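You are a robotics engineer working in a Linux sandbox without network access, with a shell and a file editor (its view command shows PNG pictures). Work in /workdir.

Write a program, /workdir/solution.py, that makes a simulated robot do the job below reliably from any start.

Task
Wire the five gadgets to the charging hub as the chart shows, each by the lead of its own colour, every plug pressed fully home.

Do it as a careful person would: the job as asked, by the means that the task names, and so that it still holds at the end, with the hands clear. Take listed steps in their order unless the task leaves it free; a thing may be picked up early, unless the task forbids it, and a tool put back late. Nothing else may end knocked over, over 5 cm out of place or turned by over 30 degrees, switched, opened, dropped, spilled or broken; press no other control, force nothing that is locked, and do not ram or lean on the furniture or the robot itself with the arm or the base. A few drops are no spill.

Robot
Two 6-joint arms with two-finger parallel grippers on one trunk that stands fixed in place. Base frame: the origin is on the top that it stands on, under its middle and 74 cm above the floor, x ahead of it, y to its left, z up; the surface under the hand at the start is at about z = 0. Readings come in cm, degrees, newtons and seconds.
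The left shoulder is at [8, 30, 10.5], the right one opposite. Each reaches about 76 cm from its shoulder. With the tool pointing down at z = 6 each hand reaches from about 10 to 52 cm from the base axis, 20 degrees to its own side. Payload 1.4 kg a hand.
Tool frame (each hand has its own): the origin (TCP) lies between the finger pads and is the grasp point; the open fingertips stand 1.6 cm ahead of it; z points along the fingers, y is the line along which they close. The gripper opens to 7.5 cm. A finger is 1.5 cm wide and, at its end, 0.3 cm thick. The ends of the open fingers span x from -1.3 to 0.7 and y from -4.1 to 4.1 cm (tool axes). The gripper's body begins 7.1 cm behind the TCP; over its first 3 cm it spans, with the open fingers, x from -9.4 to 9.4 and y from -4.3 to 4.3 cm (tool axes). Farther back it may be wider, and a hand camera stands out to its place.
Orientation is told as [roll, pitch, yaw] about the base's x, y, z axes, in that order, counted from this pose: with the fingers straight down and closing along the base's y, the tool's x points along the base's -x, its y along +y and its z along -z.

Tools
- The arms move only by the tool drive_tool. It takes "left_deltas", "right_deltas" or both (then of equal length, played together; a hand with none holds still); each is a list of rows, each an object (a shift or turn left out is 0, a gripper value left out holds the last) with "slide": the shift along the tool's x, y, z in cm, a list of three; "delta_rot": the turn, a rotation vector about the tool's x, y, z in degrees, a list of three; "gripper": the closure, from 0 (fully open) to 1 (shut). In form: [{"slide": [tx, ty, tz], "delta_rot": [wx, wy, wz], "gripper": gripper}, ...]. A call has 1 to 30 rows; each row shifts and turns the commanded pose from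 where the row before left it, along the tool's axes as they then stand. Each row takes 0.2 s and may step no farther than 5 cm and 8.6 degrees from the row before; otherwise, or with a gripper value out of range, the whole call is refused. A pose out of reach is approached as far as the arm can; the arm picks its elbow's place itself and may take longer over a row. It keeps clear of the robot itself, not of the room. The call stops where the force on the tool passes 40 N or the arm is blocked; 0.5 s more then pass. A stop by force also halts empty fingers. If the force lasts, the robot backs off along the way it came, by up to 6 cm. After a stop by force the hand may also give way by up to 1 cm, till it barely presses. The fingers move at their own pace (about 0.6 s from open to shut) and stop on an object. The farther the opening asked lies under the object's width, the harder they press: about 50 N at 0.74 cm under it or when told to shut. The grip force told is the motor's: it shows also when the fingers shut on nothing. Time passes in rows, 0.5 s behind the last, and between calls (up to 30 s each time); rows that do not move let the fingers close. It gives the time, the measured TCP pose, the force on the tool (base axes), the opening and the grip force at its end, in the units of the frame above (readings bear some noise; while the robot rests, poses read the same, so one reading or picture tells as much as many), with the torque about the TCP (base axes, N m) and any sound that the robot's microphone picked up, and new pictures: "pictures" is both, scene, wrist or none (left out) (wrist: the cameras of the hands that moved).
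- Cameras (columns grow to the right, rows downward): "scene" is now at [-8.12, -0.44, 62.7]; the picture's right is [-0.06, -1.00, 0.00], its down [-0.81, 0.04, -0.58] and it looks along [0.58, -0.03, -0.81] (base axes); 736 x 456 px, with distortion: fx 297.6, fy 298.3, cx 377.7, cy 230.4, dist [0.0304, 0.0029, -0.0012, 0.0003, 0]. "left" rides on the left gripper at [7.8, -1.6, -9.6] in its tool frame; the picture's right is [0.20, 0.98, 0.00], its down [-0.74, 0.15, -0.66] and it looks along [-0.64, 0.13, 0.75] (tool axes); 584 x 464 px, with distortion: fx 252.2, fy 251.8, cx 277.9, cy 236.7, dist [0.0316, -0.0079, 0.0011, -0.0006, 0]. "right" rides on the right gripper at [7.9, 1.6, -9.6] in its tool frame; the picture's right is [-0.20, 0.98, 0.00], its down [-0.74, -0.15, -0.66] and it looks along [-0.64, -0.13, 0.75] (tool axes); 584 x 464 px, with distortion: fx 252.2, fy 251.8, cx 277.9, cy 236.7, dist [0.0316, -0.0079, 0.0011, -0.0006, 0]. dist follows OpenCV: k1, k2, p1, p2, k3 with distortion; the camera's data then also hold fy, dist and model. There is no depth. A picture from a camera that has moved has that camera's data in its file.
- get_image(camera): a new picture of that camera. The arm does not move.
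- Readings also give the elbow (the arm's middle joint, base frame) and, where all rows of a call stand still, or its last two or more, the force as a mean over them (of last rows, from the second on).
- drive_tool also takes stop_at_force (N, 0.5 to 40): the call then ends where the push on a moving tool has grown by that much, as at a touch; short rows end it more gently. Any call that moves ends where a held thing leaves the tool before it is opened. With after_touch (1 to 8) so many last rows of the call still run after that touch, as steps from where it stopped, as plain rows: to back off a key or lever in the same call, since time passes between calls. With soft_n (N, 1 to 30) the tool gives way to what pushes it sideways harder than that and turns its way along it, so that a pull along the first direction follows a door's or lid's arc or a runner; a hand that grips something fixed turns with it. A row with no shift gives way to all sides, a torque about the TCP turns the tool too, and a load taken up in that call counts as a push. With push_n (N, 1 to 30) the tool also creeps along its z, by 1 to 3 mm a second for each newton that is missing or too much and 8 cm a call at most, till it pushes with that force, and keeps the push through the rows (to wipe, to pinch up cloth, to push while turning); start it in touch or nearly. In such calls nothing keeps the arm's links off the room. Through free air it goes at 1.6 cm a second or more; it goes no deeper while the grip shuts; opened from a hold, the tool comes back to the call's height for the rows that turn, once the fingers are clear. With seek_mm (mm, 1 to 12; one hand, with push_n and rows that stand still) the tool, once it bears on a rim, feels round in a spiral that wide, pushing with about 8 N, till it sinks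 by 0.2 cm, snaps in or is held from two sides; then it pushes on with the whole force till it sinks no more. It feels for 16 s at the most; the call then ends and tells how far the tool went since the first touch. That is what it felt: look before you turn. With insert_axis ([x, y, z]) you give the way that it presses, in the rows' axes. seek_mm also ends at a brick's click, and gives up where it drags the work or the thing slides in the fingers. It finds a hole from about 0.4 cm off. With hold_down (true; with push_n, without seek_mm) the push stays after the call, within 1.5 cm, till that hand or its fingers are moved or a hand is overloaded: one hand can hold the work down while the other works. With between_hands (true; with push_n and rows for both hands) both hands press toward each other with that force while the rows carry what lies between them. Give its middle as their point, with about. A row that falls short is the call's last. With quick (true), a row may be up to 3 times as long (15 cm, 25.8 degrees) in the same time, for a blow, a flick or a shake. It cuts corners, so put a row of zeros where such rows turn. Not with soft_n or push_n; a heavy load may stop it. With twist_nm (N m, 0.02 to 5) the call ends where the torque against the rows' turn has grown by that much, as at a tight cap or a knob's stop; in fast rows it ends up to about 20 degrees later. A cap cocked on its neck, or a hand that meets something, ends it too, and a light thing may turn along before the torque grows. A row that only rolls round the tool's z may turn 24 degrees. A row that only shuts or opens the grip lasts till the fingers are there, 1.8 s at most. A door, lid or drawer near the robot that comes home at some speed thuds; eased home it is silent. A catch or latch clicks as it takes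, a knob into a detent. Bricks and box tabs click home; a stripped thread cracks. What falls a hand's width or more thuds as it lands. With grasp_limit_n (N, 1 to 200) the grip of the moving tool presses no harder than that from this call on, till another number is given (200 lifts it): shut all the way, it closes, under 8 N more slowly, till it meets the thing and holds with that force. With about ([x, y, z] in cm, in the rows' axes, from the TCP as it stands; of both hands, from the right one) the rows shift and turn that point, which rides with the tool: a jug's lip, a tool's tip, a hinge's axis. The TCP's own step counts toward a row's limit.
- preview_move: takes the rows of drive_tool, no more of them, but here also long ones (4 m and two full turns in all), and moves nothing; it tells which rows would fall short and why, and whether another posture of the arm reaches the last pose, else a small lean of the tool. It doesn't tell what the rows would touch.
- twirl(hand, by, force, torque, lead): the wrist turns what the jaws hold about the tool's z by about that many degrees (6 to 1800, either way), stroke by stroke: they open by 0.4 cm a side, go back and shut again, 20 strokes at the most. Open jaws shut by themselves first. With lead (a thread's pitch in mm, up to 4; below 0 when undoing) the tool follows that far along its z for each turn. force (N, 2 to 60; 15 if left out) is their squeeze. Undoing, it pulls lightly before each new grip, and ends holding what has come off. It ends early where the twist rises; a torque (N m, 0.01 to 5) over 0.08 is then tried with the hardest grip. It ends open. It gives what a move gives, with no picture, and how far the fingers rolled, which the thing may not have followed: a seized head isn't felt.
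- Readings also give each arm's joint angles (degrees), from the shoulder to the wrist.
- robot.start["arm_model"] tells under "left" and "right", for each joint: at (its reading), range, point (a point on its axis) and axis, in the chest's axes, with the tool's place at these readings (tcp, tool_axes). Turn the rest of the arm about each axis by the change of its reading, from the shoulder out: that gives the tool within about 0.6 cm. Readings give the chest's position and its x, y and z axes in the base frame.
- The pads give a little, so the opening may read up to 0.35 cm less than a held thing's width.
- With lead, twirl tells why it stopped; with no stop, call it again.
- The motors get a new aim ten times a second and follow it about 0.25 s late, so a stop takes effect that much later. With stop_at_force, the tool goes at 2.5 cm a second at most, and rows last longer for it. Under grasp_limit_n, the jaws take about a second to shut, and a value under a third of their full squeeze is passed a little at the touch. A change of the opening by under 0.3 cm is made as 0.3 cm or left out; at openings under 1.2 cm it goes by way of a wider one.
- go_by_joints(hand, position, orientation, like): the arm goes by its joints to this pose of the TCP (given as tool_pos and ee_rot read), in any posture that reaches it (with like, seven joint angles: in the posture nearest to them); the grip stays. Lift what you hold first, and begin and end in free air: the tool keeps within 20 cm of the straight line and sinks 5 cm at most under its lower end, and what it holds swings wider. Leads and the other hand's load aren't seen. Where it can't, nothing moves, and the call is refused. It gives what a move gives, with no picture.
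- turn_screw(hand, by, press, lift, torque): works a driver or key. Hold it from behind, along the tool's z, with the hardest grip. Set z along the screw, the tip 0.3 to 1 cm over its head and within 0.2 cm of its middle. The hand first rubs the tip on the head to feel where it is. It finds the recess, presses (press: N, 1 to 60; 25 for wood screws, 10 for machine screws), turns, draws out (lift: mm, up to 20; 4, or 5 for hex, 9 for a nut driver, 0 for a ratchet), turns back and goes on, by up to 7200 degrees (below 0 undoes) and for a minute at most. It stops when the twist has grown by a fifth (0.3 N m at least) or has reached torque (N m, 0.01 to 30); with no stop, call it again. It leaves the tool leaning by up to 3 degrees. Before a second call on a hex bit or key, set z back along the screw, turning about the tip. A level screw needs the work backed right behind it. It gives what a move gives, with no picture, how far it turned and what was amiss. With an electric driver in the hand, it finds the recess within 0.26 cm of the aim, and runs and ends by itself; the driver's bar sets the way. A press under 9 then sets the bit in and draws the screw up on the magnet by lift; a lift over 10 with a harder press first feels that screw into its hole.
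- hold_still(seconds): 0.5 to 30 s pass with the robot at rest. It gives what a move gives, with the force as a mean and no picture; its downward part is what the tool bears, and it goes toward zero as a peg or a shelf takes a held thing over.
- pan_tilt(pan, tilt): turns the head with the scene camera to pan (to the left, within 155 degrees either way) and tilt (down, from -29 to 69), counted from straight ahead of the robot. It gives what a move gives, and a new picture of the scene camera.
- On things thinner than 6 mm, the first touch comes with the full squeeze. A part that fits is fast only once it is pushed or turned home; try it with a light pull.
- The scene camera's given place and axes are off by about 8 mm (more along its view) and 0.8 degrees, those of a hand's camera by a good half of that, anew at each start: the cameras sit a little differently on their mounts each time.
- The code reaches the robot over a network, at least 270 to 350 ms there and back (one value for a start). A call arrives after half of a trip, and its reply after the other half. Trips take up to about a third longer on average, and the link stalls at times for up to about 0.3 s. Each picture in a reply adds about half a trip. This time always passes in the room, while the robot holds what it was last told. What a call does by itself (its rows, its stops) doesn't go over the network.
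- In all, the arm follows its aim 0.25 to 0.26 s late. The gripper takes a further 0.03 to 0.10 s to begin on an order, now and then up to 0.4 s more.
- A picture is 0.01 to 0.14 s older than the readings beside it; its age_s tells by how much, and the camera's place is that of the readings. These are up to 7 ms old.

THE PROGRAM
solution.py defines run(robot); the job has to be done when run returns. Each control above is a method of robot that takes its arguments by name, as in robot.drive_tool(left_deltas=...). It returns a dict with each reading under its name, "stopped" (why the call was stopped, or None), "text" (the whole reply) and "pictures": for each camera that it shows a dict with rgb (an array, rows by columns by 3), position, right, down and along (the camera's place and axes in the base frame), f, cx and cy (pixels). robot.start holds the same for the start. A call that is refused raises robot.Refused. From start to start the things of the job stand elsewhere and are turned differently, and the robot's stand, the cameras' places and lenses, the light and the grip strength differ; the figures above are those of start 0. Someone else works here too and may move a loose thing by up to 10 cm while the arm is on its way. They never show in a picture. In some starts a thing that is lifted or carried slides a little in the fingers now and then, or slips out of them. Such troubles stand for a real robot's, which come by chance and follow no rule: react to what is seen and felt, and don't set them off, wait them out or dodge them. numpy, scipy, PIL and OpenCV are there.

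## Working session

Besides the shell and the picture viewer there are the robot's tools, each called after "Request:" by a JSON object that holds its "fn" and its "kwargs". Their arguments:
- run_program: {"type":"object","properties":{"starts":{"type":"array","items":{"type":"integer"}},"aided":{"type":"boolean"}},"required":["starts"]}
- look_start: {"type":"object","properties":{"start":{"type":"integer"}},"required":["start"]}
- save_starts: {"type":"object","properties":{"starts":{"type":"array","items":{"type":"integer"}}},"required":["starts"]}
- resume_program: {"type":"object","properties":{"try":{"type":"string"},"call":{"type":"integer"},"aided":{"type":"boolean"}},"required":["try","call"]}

Start 0 reads:
t: 0.0
left_tool_pos: [39.39, 29.58, 12.54]
left_ee_rot: [-0.3, 0.9, 0.2]
left_wrist_force: [-0.5, 0.2, 0.1]
left_torque: [0.01, -0.02, 0.0]
left_width: 7.5
left_gripper_force: 0.0
left_joint angles: [0.5, 24.7, 0.0, 74.4, 81.8, 89.7, 0.7]
left_elbow: [19.01, 29.9, 34.52]
right_tool_pos: [38.4, -22.28, 12.56]
right_ee_rot: [-0.2, 1.6, 0.1]
right_wrist_force: [0.6, -0.8, 0.2]
right_torque: [0.0, 0.02, -0.01]
right_width: 7.5
right_gripper_force: 0.0
right_joint angles: [11.8, 24.9, 0.0, 74.2, 82.5, 89.9, 11.7]
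right_elbow: [18.8, -27.31, 34.4]
chest position: [0.01, 0.0, 10.49]
chest axes: [[1.0, 0.0, 0.0], [0.0, 1.0, 0.0], [0.0, 0.0, 1.0]]
head pan, tilt: [-3.2, 54.3]
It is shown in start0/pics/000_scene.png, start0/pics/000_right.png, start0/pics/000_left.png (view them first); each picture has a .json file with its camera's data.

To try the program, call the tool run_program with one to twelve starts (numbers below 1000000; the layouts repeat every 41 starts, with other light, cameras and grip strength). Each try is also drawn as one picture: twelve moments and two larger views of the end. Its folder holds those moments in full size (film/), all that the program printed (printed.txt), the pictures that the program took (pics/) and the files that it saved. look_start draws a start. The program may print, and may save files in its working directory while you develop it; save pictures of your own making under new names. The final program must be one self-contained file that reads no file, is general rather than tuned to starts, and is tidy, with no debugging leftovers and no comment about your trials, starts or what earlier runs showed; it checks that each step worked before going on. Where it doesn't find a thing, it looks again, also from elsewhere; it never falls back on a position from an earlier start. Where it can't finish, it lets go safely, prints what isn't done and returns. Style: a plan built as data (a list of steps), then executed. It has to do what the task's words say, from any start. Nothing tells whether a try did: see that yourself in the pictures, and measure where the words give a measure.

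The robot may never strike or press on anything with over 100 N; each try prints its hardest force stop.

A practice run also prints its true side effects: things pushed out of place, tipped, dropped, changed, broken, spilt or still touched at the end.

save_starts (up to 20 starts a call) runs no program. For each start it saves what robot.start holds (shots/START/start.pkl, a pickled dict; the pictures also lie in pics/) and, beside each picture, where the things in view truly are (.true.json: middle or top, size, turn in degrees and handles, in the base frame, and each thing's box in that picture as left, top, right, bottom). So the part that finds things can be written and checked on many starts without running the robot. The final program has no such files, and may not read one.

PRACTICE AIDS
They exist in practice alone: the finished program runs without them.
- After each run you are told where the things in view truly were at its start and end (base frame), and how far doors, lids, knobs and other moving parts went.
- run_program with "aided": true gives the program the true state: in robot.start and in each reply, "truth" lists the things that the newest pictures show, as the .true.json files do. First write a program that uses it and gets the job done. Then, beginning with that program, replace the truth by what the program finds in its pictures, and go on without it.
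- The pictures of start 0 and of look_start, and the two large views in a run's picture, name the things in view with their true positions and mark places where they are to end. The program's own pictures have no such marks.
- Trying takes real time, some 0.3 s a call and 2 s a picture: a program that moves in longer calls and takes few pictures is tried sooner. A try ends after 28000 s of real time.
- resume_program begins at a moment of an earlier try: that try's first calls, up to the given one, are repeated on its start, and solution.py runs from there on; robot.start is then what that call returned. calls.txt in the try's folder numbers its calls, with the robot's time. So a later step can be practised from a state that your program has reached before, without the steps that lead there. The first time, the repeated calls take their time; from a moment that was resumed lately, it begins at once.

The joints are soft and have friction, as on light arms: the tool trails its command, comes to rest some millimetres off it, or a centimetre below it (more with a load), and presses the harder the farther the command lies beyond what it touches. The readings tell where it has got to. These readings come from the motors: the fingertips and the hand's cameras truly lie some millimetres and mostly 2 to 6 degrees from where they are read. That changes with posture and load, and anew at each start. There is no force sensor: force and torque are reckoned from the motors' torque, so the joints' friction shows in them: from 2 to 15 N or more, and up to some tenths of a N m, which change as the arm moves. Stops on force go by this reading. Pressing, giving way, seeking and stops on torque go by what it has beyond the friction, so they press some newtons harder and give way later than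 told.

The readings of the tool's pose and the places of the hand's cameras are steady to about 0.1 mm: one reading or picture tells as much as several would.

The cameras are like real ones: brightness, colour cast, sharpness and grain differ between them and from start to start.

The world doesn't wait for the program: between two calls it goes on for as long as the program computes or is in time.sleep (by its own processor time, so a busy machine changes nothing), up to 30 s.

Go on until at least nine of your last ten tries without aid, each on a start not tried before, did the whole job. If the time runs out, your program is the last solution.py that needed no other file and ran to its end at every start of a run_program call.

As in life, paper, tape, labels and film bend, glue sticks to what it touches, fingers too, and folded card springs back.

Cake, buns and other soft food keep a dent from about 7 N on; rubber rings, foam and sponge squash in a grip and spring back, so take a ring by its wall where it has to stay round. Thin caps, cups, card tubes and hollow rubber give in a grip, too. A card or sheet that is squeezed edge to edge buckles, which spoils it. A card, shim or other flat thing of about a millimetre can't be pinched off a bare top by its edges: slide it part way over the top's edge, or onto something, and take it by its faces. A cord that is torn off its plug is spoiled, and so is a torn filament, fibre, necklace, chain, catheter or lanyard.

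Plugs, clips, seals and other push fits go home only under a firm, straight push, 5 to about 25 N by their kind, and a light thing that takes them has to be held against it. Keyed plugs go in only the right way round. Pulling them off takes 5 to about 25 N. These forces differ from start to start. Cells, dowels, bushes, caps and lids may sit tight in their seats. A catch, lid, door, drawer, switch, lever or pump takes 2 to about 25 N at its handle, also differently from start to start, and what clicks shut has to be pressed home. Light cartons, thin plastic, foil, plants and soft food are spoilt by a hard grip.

```bash
cd /workdir; ls -laR . | head -50; cat start0/pics/*.json; nproc; free -g; python3 -V; pip list 2>/dev/null
```

```text
.:
total 16
drwxr-xr-x  4 agent agent 4096 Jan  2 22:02 .
drwxr-xr-x 22 root  root  4096 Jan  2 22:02 ..
drwxr-xr-x  2 agent agent 4096 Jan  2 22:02 pics
drwxr-xr-x  3 agent agent 4096 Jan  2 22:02 start0

./pics:
total 8
drwxr-xr-x 2 agent agent 4096 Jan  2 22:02 .
drwxr-xr-x 4 agent agent 4096 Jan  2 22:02 ..

./start0:
total 12
drwxr-xr-x 3 agent agent 4096 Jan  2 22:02 .
drwxr-xr-x 4 agent agent 4096 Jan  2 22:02 ..
drwxr-xr-x 2 agent agent 4096 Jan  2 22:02 pics

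./start0/pics:
total 1256
drwxr-xr-x 2 agent agent   4096 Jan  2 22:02 .
drwxr-xr-x 3 agent agent   4096 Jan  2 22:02 ..
-rw-r--r-- 1 agent agent    270 Jan  1  1970 000_left.json
-rw-r--r-- 1 agent agent 349296 Jan  1  1970 000_left.png
-rw-r--r-- 1 agent agent    274 Jan  1  1970 000_right.json
-rw-r--r-- 1 agent agent 392137 Jan  1  1970 000_right.png
-rw-r--r-- 1 agent agent    273 Jan  1  1970 000_scene.json
-rw-r--r-- 1 agent agent 516275 Jan  1  1970 000_scene.png
{"position": [31.8, 28.04, 22.24], "right": [-0.2055, 0.9787, 0.0], "down": [0.7489, 0.1571, 0.6438], "along": [0.6301, 0.1323, -0.7652], "f": 252.2, "cx": 277.9, "cy": 236.7, "fy": 251.8, "dist": [0.0316, -0.0079, 0.0011, -0.0006, 0], "model": "radial", "age_s": 0.126}{"position": [30.72, -20.7, 22.33], "right": [0.2029, 0.9792, -0.0078], "down": [0.7566, -0.1517, 0.636], "along": [0.6215, -0.135, -0.7717], "f": 252.2, "cx": 277.9, "cy": 236.7, "fy": 251.8, "dist": [0.0316, -0.0079, 0.0011, -0.0006, 0], "model": "radial", "age_s": 0.118}{"position": [-8.12, -0.44, 62.7], "right": [-0.0551, -0.9985, 0.0], "down": [-0.8109, 0.0447, -0.5834], "along": [0.5826, -0.0321, -0.8122], "f": 297.6, "cx": 377.7, "cy": 230.4, "fy": 298.3, "dist": [0.0304, 0.0029, -0.0012, 0.0003, 0], "model": "radial", "age_s": 0.129}2
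               total        used        free      shared  buff/cache   available
Mem:               3           0           3           0           0           3
Swap:              0           0           0
Python 3.13.15
```

View /workdir/start0/pics/000_scene.png

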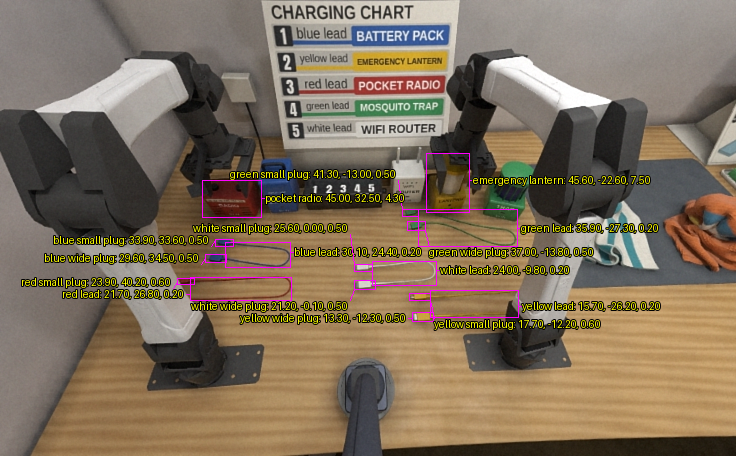

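View /workdir/start0/pics/000_right.png

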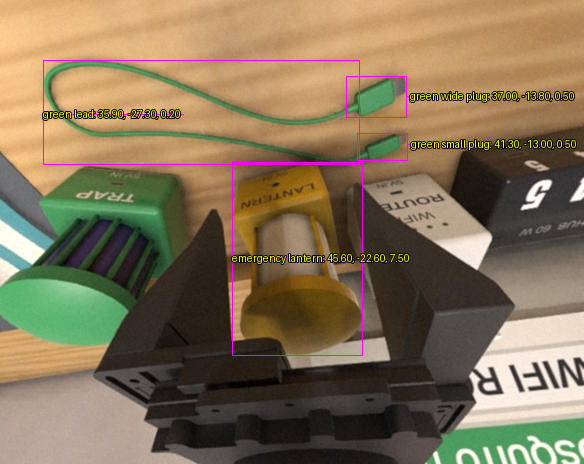

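View /workdir/start0/pics/000_left.png

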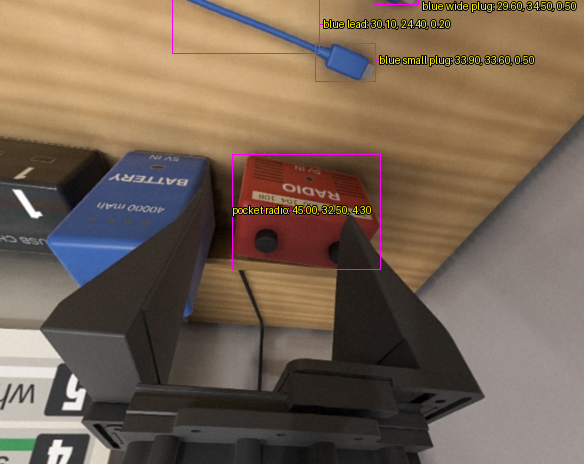

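Request:
{"fn": "save_starts", "kwargs": {"starts": [0,1,2,3,4,5,6,7,8,9,10,11,12,13,14,15,16,17,18,19]}}

```text
shots/0: start.pkl, pics/000_scene.true.json, pics/000_right.true.json, pics/000_left.true.json
shots/1: start.pkl, pics/000_scene.true.json, pics/000_right.true.json, pics/000_left.true.json
shots/2: start.pkl, pics/000_scene.true.json, pics/000_right.true.json, pics/000_left.true.json
shots/3: start.pkl, pics/000_scene.true.json, pics/000_right.true.json, pics/000_left.true.json
shots/4: start.pkl, pics/000_scene.true.json, pics/000_right.true.json, pics/000_left.true.json
shots/5: start.pkl, pics/000_scene.true.json, pics/000_right.true.json, pics/000_left.true.json
shots/6: start.pkl, pics/000_scene.true.json, pics/000_right.true.json, pics/000_left.true.json
shots/7: start.pkl, pics/000_scene.true.json, pics/000_right.true.json, pics/000_left.true.json
shots/8: start.pkl, pics/000_scene.true.json, pics/000_right.true.json, pics/000_left.true.json
shots/9: start.pkl, pics/000_scene.true.json, pics/000_right.true.json, pics/000_left.true.json
shots/10: start.pkl, pics/000_scene.true.json, pics/000_right.true.json, pics/000_left.true.json
shots/11: start.pkl, pics/000_scene.true.json, pics/000_right.true.json, pics/000_left.true.json
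shots/12: start.pkl, pics/000_scene.true.json, pics/000_right.true.json, pics/000_left.true.json
shots/13: start.pkl, pics/000_scene.true.json, pics/000_right.true.json, pics/000_left.true.json
shots/14: start.pkl, pics/000_scene.true.json, pics/000_right.true.json, pics/000_left.true.json
shots/15: start.pkl, pics/000_scene.true.json, pics/000_right.true.json, pics/000_left.true.json
shots/16: start.pkl, pics/000_scene.true.json, pics/000_right.true.json, pics/000_left.true.json
shots/17: start.pkl, pics/000_scene.true.json, pics/000_right.true.json, pics/000_left.true.json
shots/18: start.pkl, pics/000_scene.true.json, pics/000_right.true.json, pics/000_left.true.json
shots/19: start.pkl, pics/000_scene.true.json, pics/000_right.true.json, pics/000_left.true.json
```

```bash
cd /workdir; python3 -c "
import numpy, scipy, cv2, PIL
print(numpy.__version__, scipy.__version__, cv2.__version__, PIL.__version__)"; python3 -c "help('modules')" 2>/dev/null | head -80; which gcc g++ cc clang tesseract; fc-list | head
```

```text
2.3.5 1.16.1 4.12.0 12.3.0

Please wait a moment while I gather a list of all available modules...

OpenGL              _stat               fcntl               readline
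PIL                 _statistics         filecmp             reprlib
__future__          _string             fileinput           resource
__hello__           _strptime           fnmatch             rlcompleter
__phello__          _struct             fractions           robot_link
_abc                _suggestions        fsspec              runpy
_aix_support        _symtable           ftplib              sched
_android_support    _sysconfig          functools           scipy
_apple_support      _sysconfigdata__linux_x86_64-linux-gnu gc                  secrets
_ast                _testbuffer         genericpath         select
_asyncio            _testcapi           getopt              selectors
_bisect             _testclinic         getpass             shelve
_blake2             _testclinic_limited gettext             shlex
_bz2                _testexternalinspection glfw                shutil
_codecs             _testimportmultiple glob                signal
_codecs_cn          _testinternalcapi   graphlib            site
_codecs_hk          _testlimitedcapi    grp                 smtplib
_codecs_iso2022     _testmultiphase     gzip                socket
_codecs_jp          _testsinglephase    hashlib             socketserver
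_codecs_kr          _thread             heapq               sqlite3
_codecs_tw          _threading_local    hmac                sre_compile
_collections        _tokenize           html                sre_constants
_collections_abc    _tracemalloc        http                sre_parse
_colorize           _typing             idlelib             ssl
_compat_pickle      _uuid               imaplib             stat
_compression        _warnings           importlib           statistics
_contextvars        _weakref            importlib_resources string
_csv                _weakrefset         inspect             stringprep
_ctypes             _xxtestfuzz         io                  struct
_ctypes_test        _zoneinfo           ipaddress           subprocess
_curses             abc                 itertools           symtable
_curses_panel       absl                json                sys
_datetime           antigravity         keyword             sysconfig
_dbm                argparse            linecache           syslog
_decimal            array               locale              tabnanny
_elementtree        ast                 logging             tarfile
_functools          asyncio             lzma                tempfile
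_gdbm               atexit              mailbox             termios
_hashlib            base64              marshal             test
_heapq              bdb                 math                textwrap
_imp                binascii            mimetypes           this
_interpchannels     bisect              mmap                threading
_interpqueues       builtins            modulefinder        time
_interpreters       bz2                 mujoco              timeit
_io                 cProfile            multiprocessing     tkinter
_ios_support        calendar            netrc               token
_json               cmath               ntpath              tokenize
_locale             cmd                 nturl2path          tomllib
_lsprof             code                numbers             trace
_lzma               codecs              numpy               traceback
_markupbase         codeop              opcode              tracemalloc
_md5                collections         operator            tty
_multibytecodec     colorsys            optparse            turtle
_multiprocessing    compileall          os                  turtledemo
_opcode             concurrent          pathlib             types
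_opcode_metadata    configparser        pdb                 typing
_operator           contextlib          pickle              typing_extensions
_osx_support        contextvars         pickletools         unicodedata
_pickle             copy                pkgutil             unittest
_posixshmem         copyreg             platform            urllib
_posixsubprocess    csv                 plistlib            uuid
_py_abc             ctypes              poplib              venv
_pydatetime         curses              posix               warnings
_pydecimal          cv2                 posixpath           wave
_pyio               dataclasses         pprint              weakref
_pylong             datetime            profile             webbrowser
_pyrepl             dbm                 pstats              wsgiref
_queue              decimal             pty                 xml
_random             difflib             pwd                 xmlrpc
_sha1               dis                 py_compile          xxlimited
_sha2               doctest             pyclbr              xxlimited_35
_sha3               email               pydoc               xxsubtype
_signal             encodings           pydoc_data          zipapp
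_sitebuiltins       ensurepip           pyexpat             zipfile
_socket             enum                queue               zipimport
_sqlite3            errno               quopri              zipp
_sre                etils               random              zlibwhich: no gcc in (/usr/local/sbin:/usr/local/bin:/usr/sbin:/usr/bin:/sbin:/bin)
which: no g++ in (/usr/local/sbin:/usr/local/bin:/usr/sbin:/usr/bin:/sbin:/bin)
which: no cc in (/usr/local/sbin:/usr/local/bin:/usr/sbin:/usr/bin:/sbin:/bin)
which: no clang in (/usr/local/sbin:/usr/local/bin:/usr/sbin:/usr/bin:/sbin:/bin)
which: no tesseract in (/usr/local/sbin:/usr/local/bin:/usr/sbin:/usr/bin:/sbin:/bin)
bash: fc-list: command not found
```

Request:
{"fn": "save_starts", "kwargs": {"starts": [20,21,22,23,24,25,26,27,28,29,30,31,32,33,34,35,36,37,38,39]}}

```text
shots/20: start.pkl, pics/000_scene.true.json, pics/000_right.true.json, pics/000_left.true.json
shots/21: start.pkl, pics/000_scene.true.json, pics/000_right.true.json, pics/000_left.true.json
shots/22: start.pkl, pics/000_scene.true.json, pics/000_right.true.json, pics/000_left.true.json
shots/23: start.pkl, pics/000_scene.true.json, pics/000_right.true.json, pics/000_left.true.json
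shots/24: start.pkl, pics/000_scene.true.json, pics/000_right.true.json, pics/000_left.true.json
shots/25: start.pkl, pics/000_scene.true.json, pics/000_right.true.json, pics/000_left.true.json
shots/26: start.pkl, pics/000_scene.true.json, pics/000_right.true.json, pics/000_left.true.json
shots/27: start.pkl, pics/000_scene.true.json, pics/000_right.true.json, pics/000_left.true.json
shots/28: start.pkl, pics/000_scene.true.json, pics/000_right.true.json, pics/000_left.true.json
start 29: the simulator could not run this start; take another
shots/30: start.pkl, pics/000_scene.true.json, pics/000_right.true.json, pics/000_left.true.json
shots/31: start.pkl, pics/000_scene.true.json, pics/000_right.true.json, pics/000_left.true.json
shots/32: start.pkl, pics/000_scene.true.json, pics/000_right.true.json, pics/000_left.true.json
shots/33: start.pkl, pics/000_scene.true.json, pics/000_right.true.json, pics/000_left.true.json
shots/34: start.pkl, pics/000_scene.true.json, pics/000_right.true.json, pics/000_left.true.json
shots/35: start.pkl, pics/000_scene.true.json, pics/000_right.true.json, pics/000_left.true.json
shots/36: start.pkl, pics/000_scene.true.json, pics/000_right.true.json, pics/000_left.true.json
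shots/37: start.pkl, pics/000_scene.true.json, pics/000_right.true.json, pics/000_left.true.json
shots/38: start.pkl, pics/000_scene.true.json, pics/000_right.true.json, pics/000_left.true.json
shots/39: start.pkl, pics/000_scene.true.json, pics/000_right.true.json, pics/000_left.true.json
```

```bash
cd /workdir; ls -R shots/0; cat shots/0/pics/000_scene.true.json; echo; cat shots/0/pics/000_left.true.json; python3 -c "
import pickle
d=pickle.load(open('shots/0/start.pkl','rb'))
for k,v in d.items():
    if k=='pictures':
        for c,p in v.items(): print(c,{a:(b if a!='rgb' else b.shape) for a,b in p.items()})
    else: print(k,repr(v))
"
```

```text
shots/0:
pics
start.pkl

shots/0/pics:
000_left.json
000_left.png
000_left.true.json
000_right.json
000_right.png
000_right.true.json
000_scene.json
000_scene.png
000_scene.true.json
{"time_s": 0.0, "things": [{"name": "red lead", "centre": [21.7, 26.8, 0.2], "corners": [[19.5, 38.1, 0.5], [20.0, 17.2, 0.2], [23.4, 17.2, 0.2], [23.9, 38.1, 0.6]], "top_z": 0.6, "box": [190, 277, 291, 300]}, {"name": "red small plug", "centre": [23.9, 40.2, 0.6], "size": [1.2, 1.1, 4.6], "yaw": 0.0, "tilt": 90, "foot_top_z": [0.0, 1.1], "box": [177, 278, 194, 284]}, {"name": "blue lead", "centre": [30.1, 24.4, 0.2], "corners": [[27.4, 18.5, 0.2], [30.5, 18.0, 0.2], [33.6, 31.7, 0.5], [29.2, 32.5, 0.5]], "top_z": 0.5, "box": [225, 242, 290, 267]}, {"name": "blue wide plug", "centre": [29.6, 34.5, 0.5], "size": [1.8, 1.0, 4.5], "yaw": -10.0, "tilt": 90, "foot_top_z": [0.0, 1.0], "box": [205, 254, 226, 262]}, {"name": "blue small plug", "centre": [33.9, 33.6, 0.5], "size": [1.4, 0.9, 4.2], "yaw": -10.0, "tilt": 90, "foot_top_z": [0.0, 0.9], "box": [215, 239, 233, 246]}, {"name": "white lead", "centre": [24.0, -9.8, 0.2], "corners": [[21.3,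 -2.2, 0.5], [22.9, -16.2, 0.2], [26.0, -16.0, 0.2], [25.7, -1.9, 0.5]], "top_z": 0.5, "box": [372, 261, 436, 285]}, {"name": "white wide plug", "centre": [21.2, -0.1, 0.5], "size": [1.8, 1.0, 4.5], "yaw": 4.0, "tilt": 90, "foot_top_z": [0.0, 1.0], "box": [354, 280, 375, 289]}, {"name": "white small plug", "centre": [25.6, 0.0, 0.5], "size": [1.4, 0.9, 4.2], "yaw": 4.0, "tilt": 90, "foot_top_z": [0.0, 0.9], "box": [354, 264, 372, 271]}, {"name": "yellow lead", "centre": [15.7, -26.2, 0.2], "corners": [[13.4, -14.4, 0.5], [14.2, -36.3, 0.2], [17.6, -36.2, 0.2], [17.8, -14.3, 0.6]], "top_z": 0.6, "box": [430, 290, 518, 317]}, {"name": "yellow wide plug", "centre": [13.3, -12.3, 0.5], "size": [1.8, 1.0, 4.5], "yaw": 1.0, "tilt": 90, "foot_top_z": [0.0, 1.0], "box": [412, 312, 433, 321]}, {"name": "yellow small plug", "centre": [17.7, -12.2, 0.6], "size": [1.2, 1.1, 4.6], "yaw": 1.0, "tilt": 90, "foot_top_z": [0.0, 1.1], "box": [409, 293, 430, 300]}, {"name": "green lead", "centre": [35.9, -27.3, 0.2], "corners": [[30.7, -37.3, 0.2], [33.7, -38.2, 0.2], [41.7, -14.9, 0.5], [37.4, -15.8, 0.5]], "top_z": 0.5, "box": [418, 209, 517, 246]}, {"name": "green wide plug", "centre": [37.0, -13.8, 0.5], "size": [1.8, 1.0, 4.5], "yaw": 12.0, "tilt": 90, "foot_top_z": [0.0, 1.0], "box": [407, 221, 425, 230]}, {"name": "green small plug", "centre": [41.3, -13.0, 0.5], "size": [1.4, 0.9, 4.2], "yaw": 12.0, "tilt": 90, "foot_top_z": [0.0, 0.9], "box": [402, 209, 418, 216]}, {"name": "emergency lantern", "centre": [45.6, -22.6, 7.5], "size": [8.2, 8.2, 15.0], "yaw": -85.0, "tilt": 0, "foot_top_z": [0.0, 15.0], "box": [426, 153, 469, 212]}, {"name": "pocket radio", "centre": [45.0, 32.5, 4.3], "size": [11.0, 6.0, 8.5], "yaw": -94.0, "tilt": 0, "foot_top_z": [0.0, 8.5], "box": [202, 180, 261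, 217]}]}
{"time_s": 0.0, "things": [{"name": "red lead", "centre": [21.7, 26.8, 0.2], "corners": [[19.5, 38.1, 0.5], [20.0, 17.2, 0.2], [23.4, 17.2, 0.2], [23.9, 38.1, 0.6]], "top_z": 0.6}, {"name": "red small plug", "centre": [23.9, 40.2, 0.6], "size": [1.2, 1.1, 4.6], "yaw": 0.0, "tilt": 90, "foot_top_z": [0.0, 1.1]}, {"name": "blue lead", "centre": [30.1, 24.4, 0.2], "corners": [[27.4, 18.5, 0.2], [30.5, 18.0, 0.2], [33.6, 31.7, 0.5], [29.2, 32.5, 0.5]], "top_z": 0.5, "box": [172, -6, 319, 53]}, {"name": "blue wide plug", "centre": [29.6, 34.5, 0.5], "size": [1.8, 1.0, 4.5], "yaw": -10.0, "tilt": 90, "foot_top_z": [0.0, 1.0], "box": [373, -7, 418, 4]}, {"name": "blue small plug", "centre": [33.9, 33.6, 0.5], "size": [1.4, 0.9, 4.2], "yaw": -10.0, "tilt": 90, "foot_top_z": [0.0, 0.9], "box": [315, 43, 375, 81]}, {"name": "white lead", "centre": [24.0, -9.8, 0.2], "corners": [[21.3, -2.2, 0.5], [22.9, -16.2, 0.2], [26.0, -16.0, 0.2], [25.7, -1.9, 0.5]], "top_z": 0.5}, {"name": "white wide plug", "centre": [21.2, -0.1, 0.5], "size": [1.8, 1.0, 4.5], "yaw": 4.0, "tilt": 90, "foot_top_z": [0.0, 1.0]}, {"name": "white small plug", "centre": [25.6, 0.0, 0.5], "size": [1.4, 0.9, 4.2], "yaw": 4.0, "tilt": 90, "foot_top_z": [0.0, 0.9]}, {"name": "yellow lead", "centre": [15.7, -26.2, 0.2], "corners": [[13.4, -14.4, 0.5], [14.2, -36.3, 0.2], [17.6, -36.2, 0.2], [17.8, -14.3, 0.6]], "top_z": 0.6}, {"name": "yellow wide plug", "centre": [13.3, -12.3, 0.5], "size": [1.8, 1.0, 4.5], "yaw": 1.0, "tilt": 90, "foot_top_z": [0.0, 1.0]}, {"name": "yellow small plug", "centre": [17.7, -12.2, 0.6], "size": [1.2, 1.1, 4.6], "yaw": 1.0, "tilt": 90, "foot_top_z": [0.0, 1.1]}, {"name": "green lead", "centre": [35.9, -27.3, 0.2], "corners": [[30.7, -37.3, 0.2], [33.7, -38.2, 0.2], [41.7, -14.9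, 0.5], [37.4, -15.8, 0.5]], "top_z": 0.5}, {"name": "green wide plug", "centre": [37.0, -13.8, 0.5], "size": [1.8, 1.0, 4.5], "yaw": 12.0, "tilt": 90, "foot_top_z": [0.0, 1.0]}, {"name": "green small plug", "centre": [41.3, -13.0, 0.5], "size": [1.4, 0.9, 4.2], "yaw": 12.0, "tilt": 90, "foot_top_z": [0.0, 0.9]}, {"name": "emergency lantern", "centre": [45.6, -22.6, 7.5], "size": [8.2, 8.2, 15.0], "yaw": -85.0, "tilt": 0, "foot_top_z": [0.0, 15.0]}, {"name": "pocket radio", "centre": [45.0, 32.5, 4.3], "size": [11.0, 6.0, 8.5], "yaw": -94.0, "tilt": 0, "foot_top_z": [0.0, 8.5], "box": [232, 154, 380, 269]}]}stopped None
text 't: 0.0\nleft_tool_pos: [39.39, 29.58, 12.54]\nleft_ee_rot: [-0.3, 0.9, 0.2]\nleft_wrist_force: [-0.5, 0.2, 0.1]\nleft_torque: [0.01, -0.02, 0.0]\nleft_width: 7.5\nleft_gripper_force: 0.0\nleft_joint angles: [0.5, 24.7, 0.0, 74.4, 81.8, 89.7, 0.7]\nleft_elbow: [19.01, 29.9, 34.52]\nright_tool_pos: [38.4, -22.28, 12.56]\nright_ee_rot: [-0.2, 1.6, 0.1]\nright_wrist_force: [0.6, -0.8, 0.2]\nright_torque: [0.0, 0.02, -0.01]\nright_width: 7.5\nright_gripper_force: 0.0\nright_joint angles: [11.8, 24.9, 0.0, 74.2, 82.5, 89.9, 11.7]\nright_elbow: [18.8, -27.31, 34.4]\nchest position: [0.01, 0.0, 10.49]\nchest axes: [[1.0, 0.0, 0.0], [0.0, 1.0, 0.0], [0.0, 0.0, 1.0]]\nhead pan, tilt: [-3.2, 54.3]'
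t 0.0
left_tool_pos [39.39, 29.58, 12.54]
left_ee_rot [-0.3, 0.9, 0.2]
left_wrist_force [-0.5, 0.2, 0.1]
left_torque [0.01, -0.02, 0.0]
left_width 7.5
left_gripper_force 0.0
left_joint angles [0.5, 24.7, 0.0, 74.4, 81.8, 89.7, 0.7]
left_elbow [19.01, 29.9, 34.52]
right_tool_pos [38.4, -22.28, 12.56]
right_ee_rot [-0.2, 1.6, 0.1]
right_wrist_force [0.6, -0.8, 0.2]
right_torque [0.0, 0.02, -0.01]
right_width 7.5
right_gripper_force 0.0
right_joint angles [11.8, 24.9, 0.0, 74.2, 82.5, 89.9, 11.7]
right_elbow [18.8, -27.31, 34.4]
chest position [0.01, 0.0, 10.49]
chest axes [[1.0, 0.0, 0.0], [0.0, 1.0, 0.0], [0.0, 0.0, 1.0]]
head pan, tilt [-3.2, 54.3]
scene {'position': array([-8.12, -0.44, 62.7 ]), 'right': array([-0.0551, -0.9985,  0.    ]), 'down': array([-0.8109,  0.0447, -0.5834]), 'along': array([ 0.5826, -0.0321, -0.8122]), 'f': 297.6, 'cx': 377.7, 'cy': 230.4, 'fy': 298.3, 'dist': array([ 0.0304,  0.0029, -0.0012,  0.0003,  0.    ]), 'model': 'radial', 'age_s': 0.129, 'rgb': (456, 736, 3)}
right {'position': array([ 30.72, -20.7 ,  22.33]), 'right': array([ 0.2029,  0.9792, -0.0078]), 'down': array([ 0.7566, -0.1517,  0.636 ]), 'along': array([ 0.6215, -0.135 , -0.7717]), 'f': 252.2, 'cx': 277.9, 'cy': 236.7, 'fy': 251.8, 'dist': array([ 0.0316, -0.0079,  0.0011, -0.0006,  0.    ]), 'model': 'radial', 'age_s': 0.118, 'rgb': (464, 584, 3)}
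left {'position': array([31.8 , 28.04, 22.24]), 'right': array([-0.2055,  0.9787,  0.    ]), 'down': array([0.7489, 0.1571, 0.6438]), 'along': array([ 0.6301,  0.1323, -0.7652]), 'f': 252.2, 'cx': 277.9, 'cy': 236.7, 'fy': 251.8, 'dist': array([ 0.0316, -0.0079,  0.0011, -0.0006,  0.    ]), 'model': 'radial', 'age_s': 0.126, 'rgb': (464, 584, 3)}
arm_model {'left': {'at': [0.45, 24.73, 0.0, 74.43, 81.78, 89.72, 0.66], 'range': [[-148.0, 173.0], [-88.0, 118.0], [0.0, 0.0], [2.0, 175.0], [-88.0, 88.0], [2.0, 178.0], [-118.0, 118.0]], 'point': [[6.0, 30.0, -4.09], [8.0, 29.98, 0.0], [8.0, 29.98, 0.0], [19.04, 29.89, 23.98], [44.18, 29.7, 26.01], [48.01, 29.67, 18.54], [44.01, 29.68, 15.08]], 'axis': [[0.0, 0.0, -1.0], [0.0079, 1.0, 0.0], [0.0, 0.0, 0.0], [0.0079, 1.0, 0.0], [0.0079, 1.0, 0.0], [0.9998, -0.0079, -0.0164], [0.0165, 0.0048, 0.9999]], 'slides': [False, False, False, False, False, False, False], 'tcp': [39.39, 29.6, 2.05], 'tool_axes': [[-0.9999, -0.0036, 0.0165], [-0.0037, 1.0, -0.0047], [-0.0165, -0.0048, -0.9999]]}, 'right': {'at': [11.78, 24.93, 0.0, 74.21, 82.48, 89.87, 11.72], 'range': [[-148.0, 173.0], [-88.0, 118.0], [0.0, 0.0], [2.0, 175.0], [-88.0, 88.0], [2.0, 178.0], [-118.0, 118.0]], 'point': [[6.0, -30.0, -4.09], [7.96, -29.59, 0.0], [7.96, -29.59, 0.0], [18.85, -27.32, 23.94], [43.46, -22.19, 25.98], [47.12, -21.42, 18.47], [43.16, -22.24, 15.05]], 'axis': [[0.0, 0.0, 1.0], [-0.2041, 0.9789, 0.0], [0.0, 0.0, 0.0], [-0.2041, 0.9789, 0.0], [-0.2041, 0.9789, 0.0], [-0.9786, -0.2041, 0.0281], [-0.0279, -0.0036, -0.9996]], 'slides': [False, False, False, False, False, False, False], 'tcp': [38.4, -22.29, 2.08], 'tool_axes': [[-0.9996, -0.001, 0.0279], [-0.0011, 1.0, -0.0036], [-0.0279, -0.0036, -0.9996]]}}
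```

```bash
cd /workdir; mkdir -p v; cat > mont.py <<'E'
import sys, cv2, numpy as np
def mont(files, out, cols=2, scale=1.0, crop=None):
    ims=[]
    for f in files:
        im=cv2.imread(f) if isinstance(f,str) else f
        if crop: im=im[crop[1]:crop[3],crop[0]:crop[2]]
        if scale!=1: im=cv2.resize(im,None,fx=scale,fy=scale,interpolation=cv2.INTER_CUBIC if scale>1 else cv2.INTER_AREA)
        ims.append(im)
    h=max(i.shape[0] for i in ims); w=max(i.shape[1] for i in ims)
    rows=(len(ims)+cols-1)//cols
    M=np.zeros((rows*h,cols*w,3),np.uint8)
    for k,i in enumerate(ims):
        M[k//cols*h:k//cols*h+i.shape[0],k%cols*w:k%cols*w+i.shape[1]]=i
    cv2.imwrite(out,M)
E
python3 -c "
from mont import *
mont([f'shots/{i}/pics/000_scene.png' for i in range(0,6)],'v/a.png',2)
mont([f'shots/{i}/pics/000_scene.png' for i in range(6,12)],'v/b.png',2)
"
```

```text
(no output)
```

View /workdir/v/a.png

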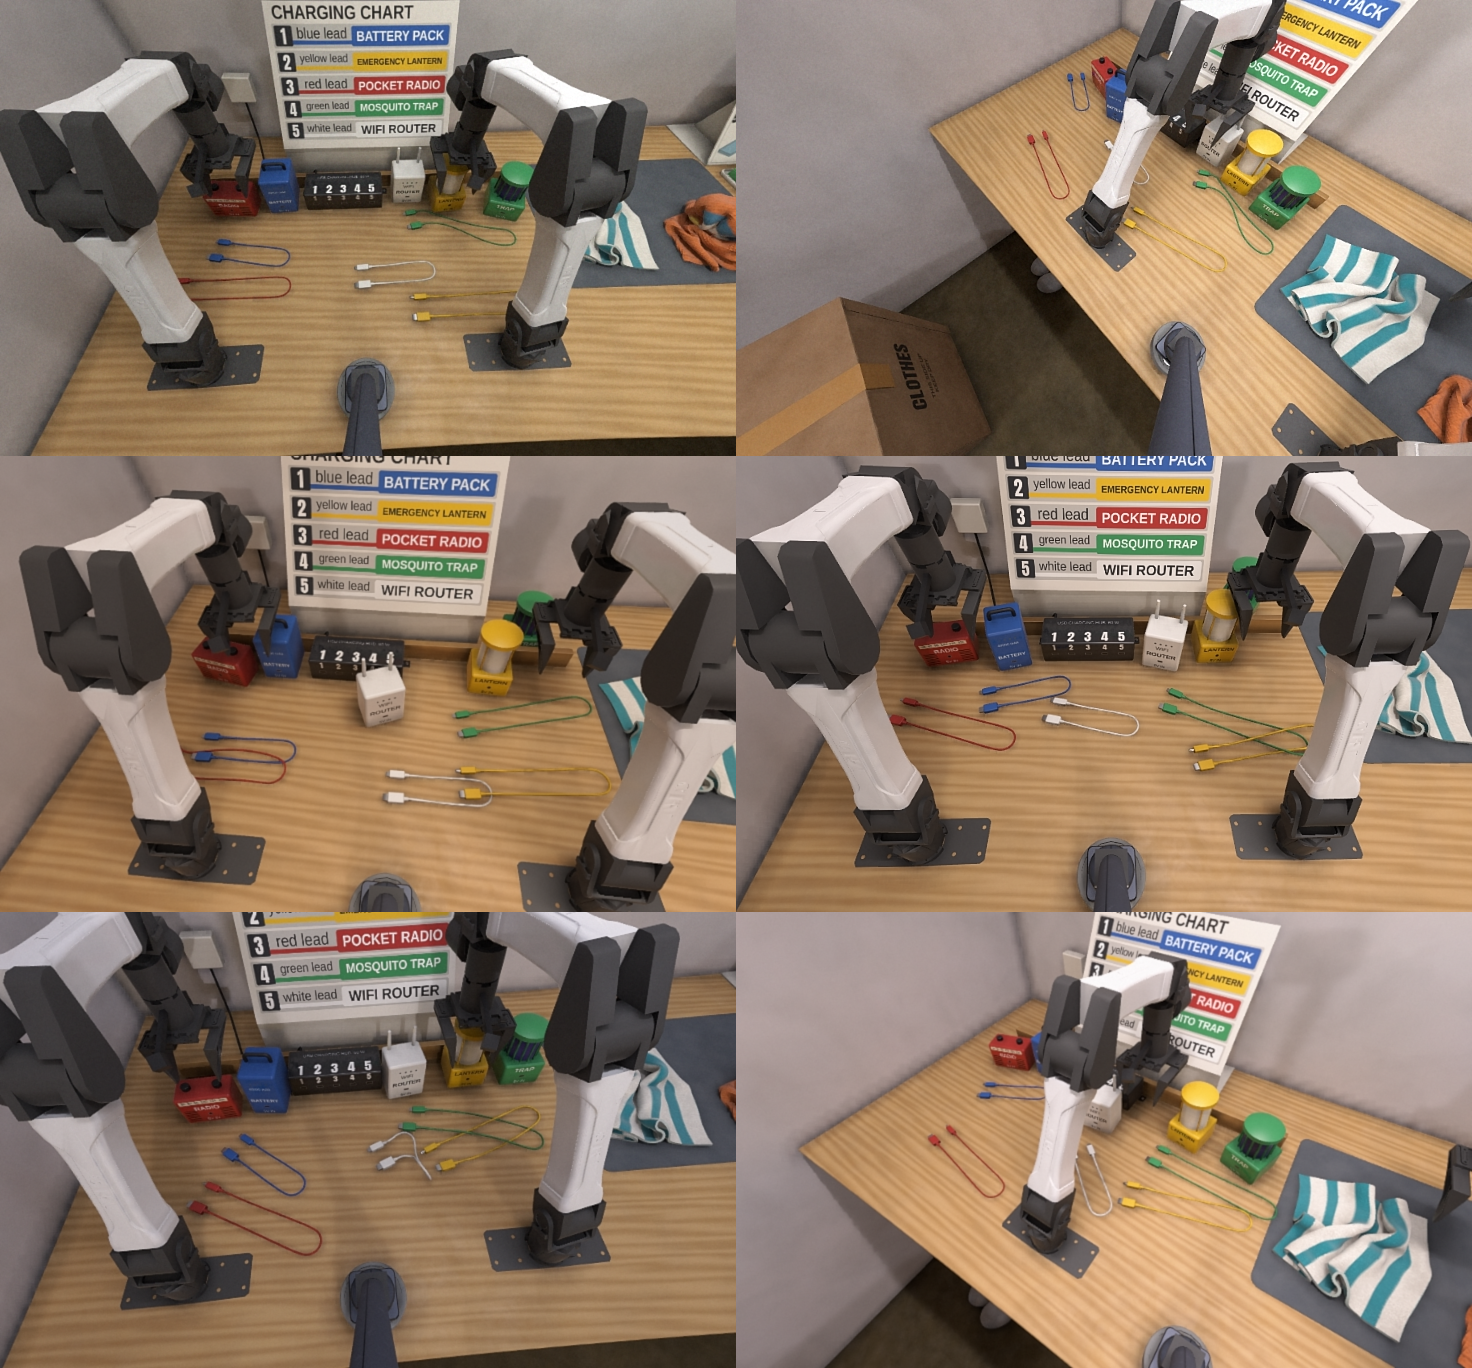

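View /workdir/v/b.png

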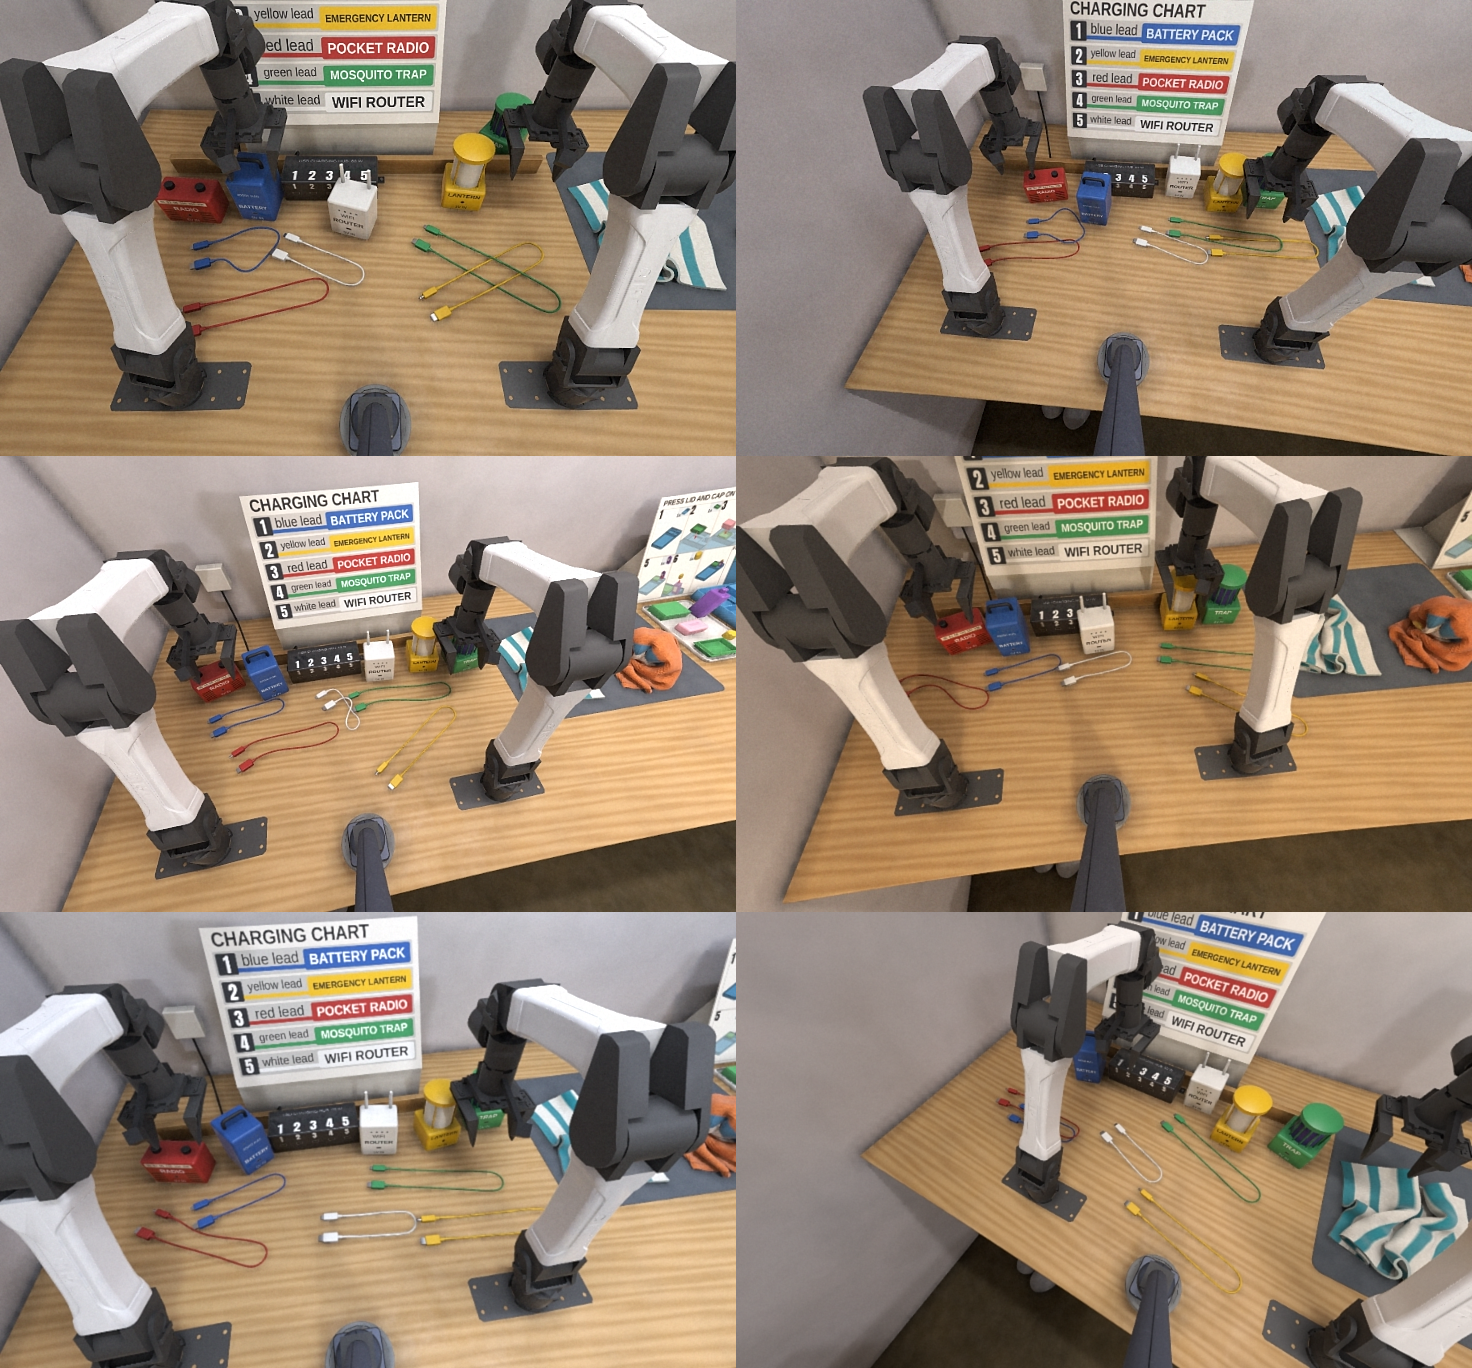

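```bash
cd /workdir; python3 -c "
from mont import *
mont([f'shots/{i}/pics/000_scene.png' for i in range(12,27)],'v/a.png',3,0.75)
mont([f'shots/{i}/pics/000_scene.png' for i in range(27,40) if i!=29],'v/b.png',3,0.75)
"
```

```text
(no output)
```

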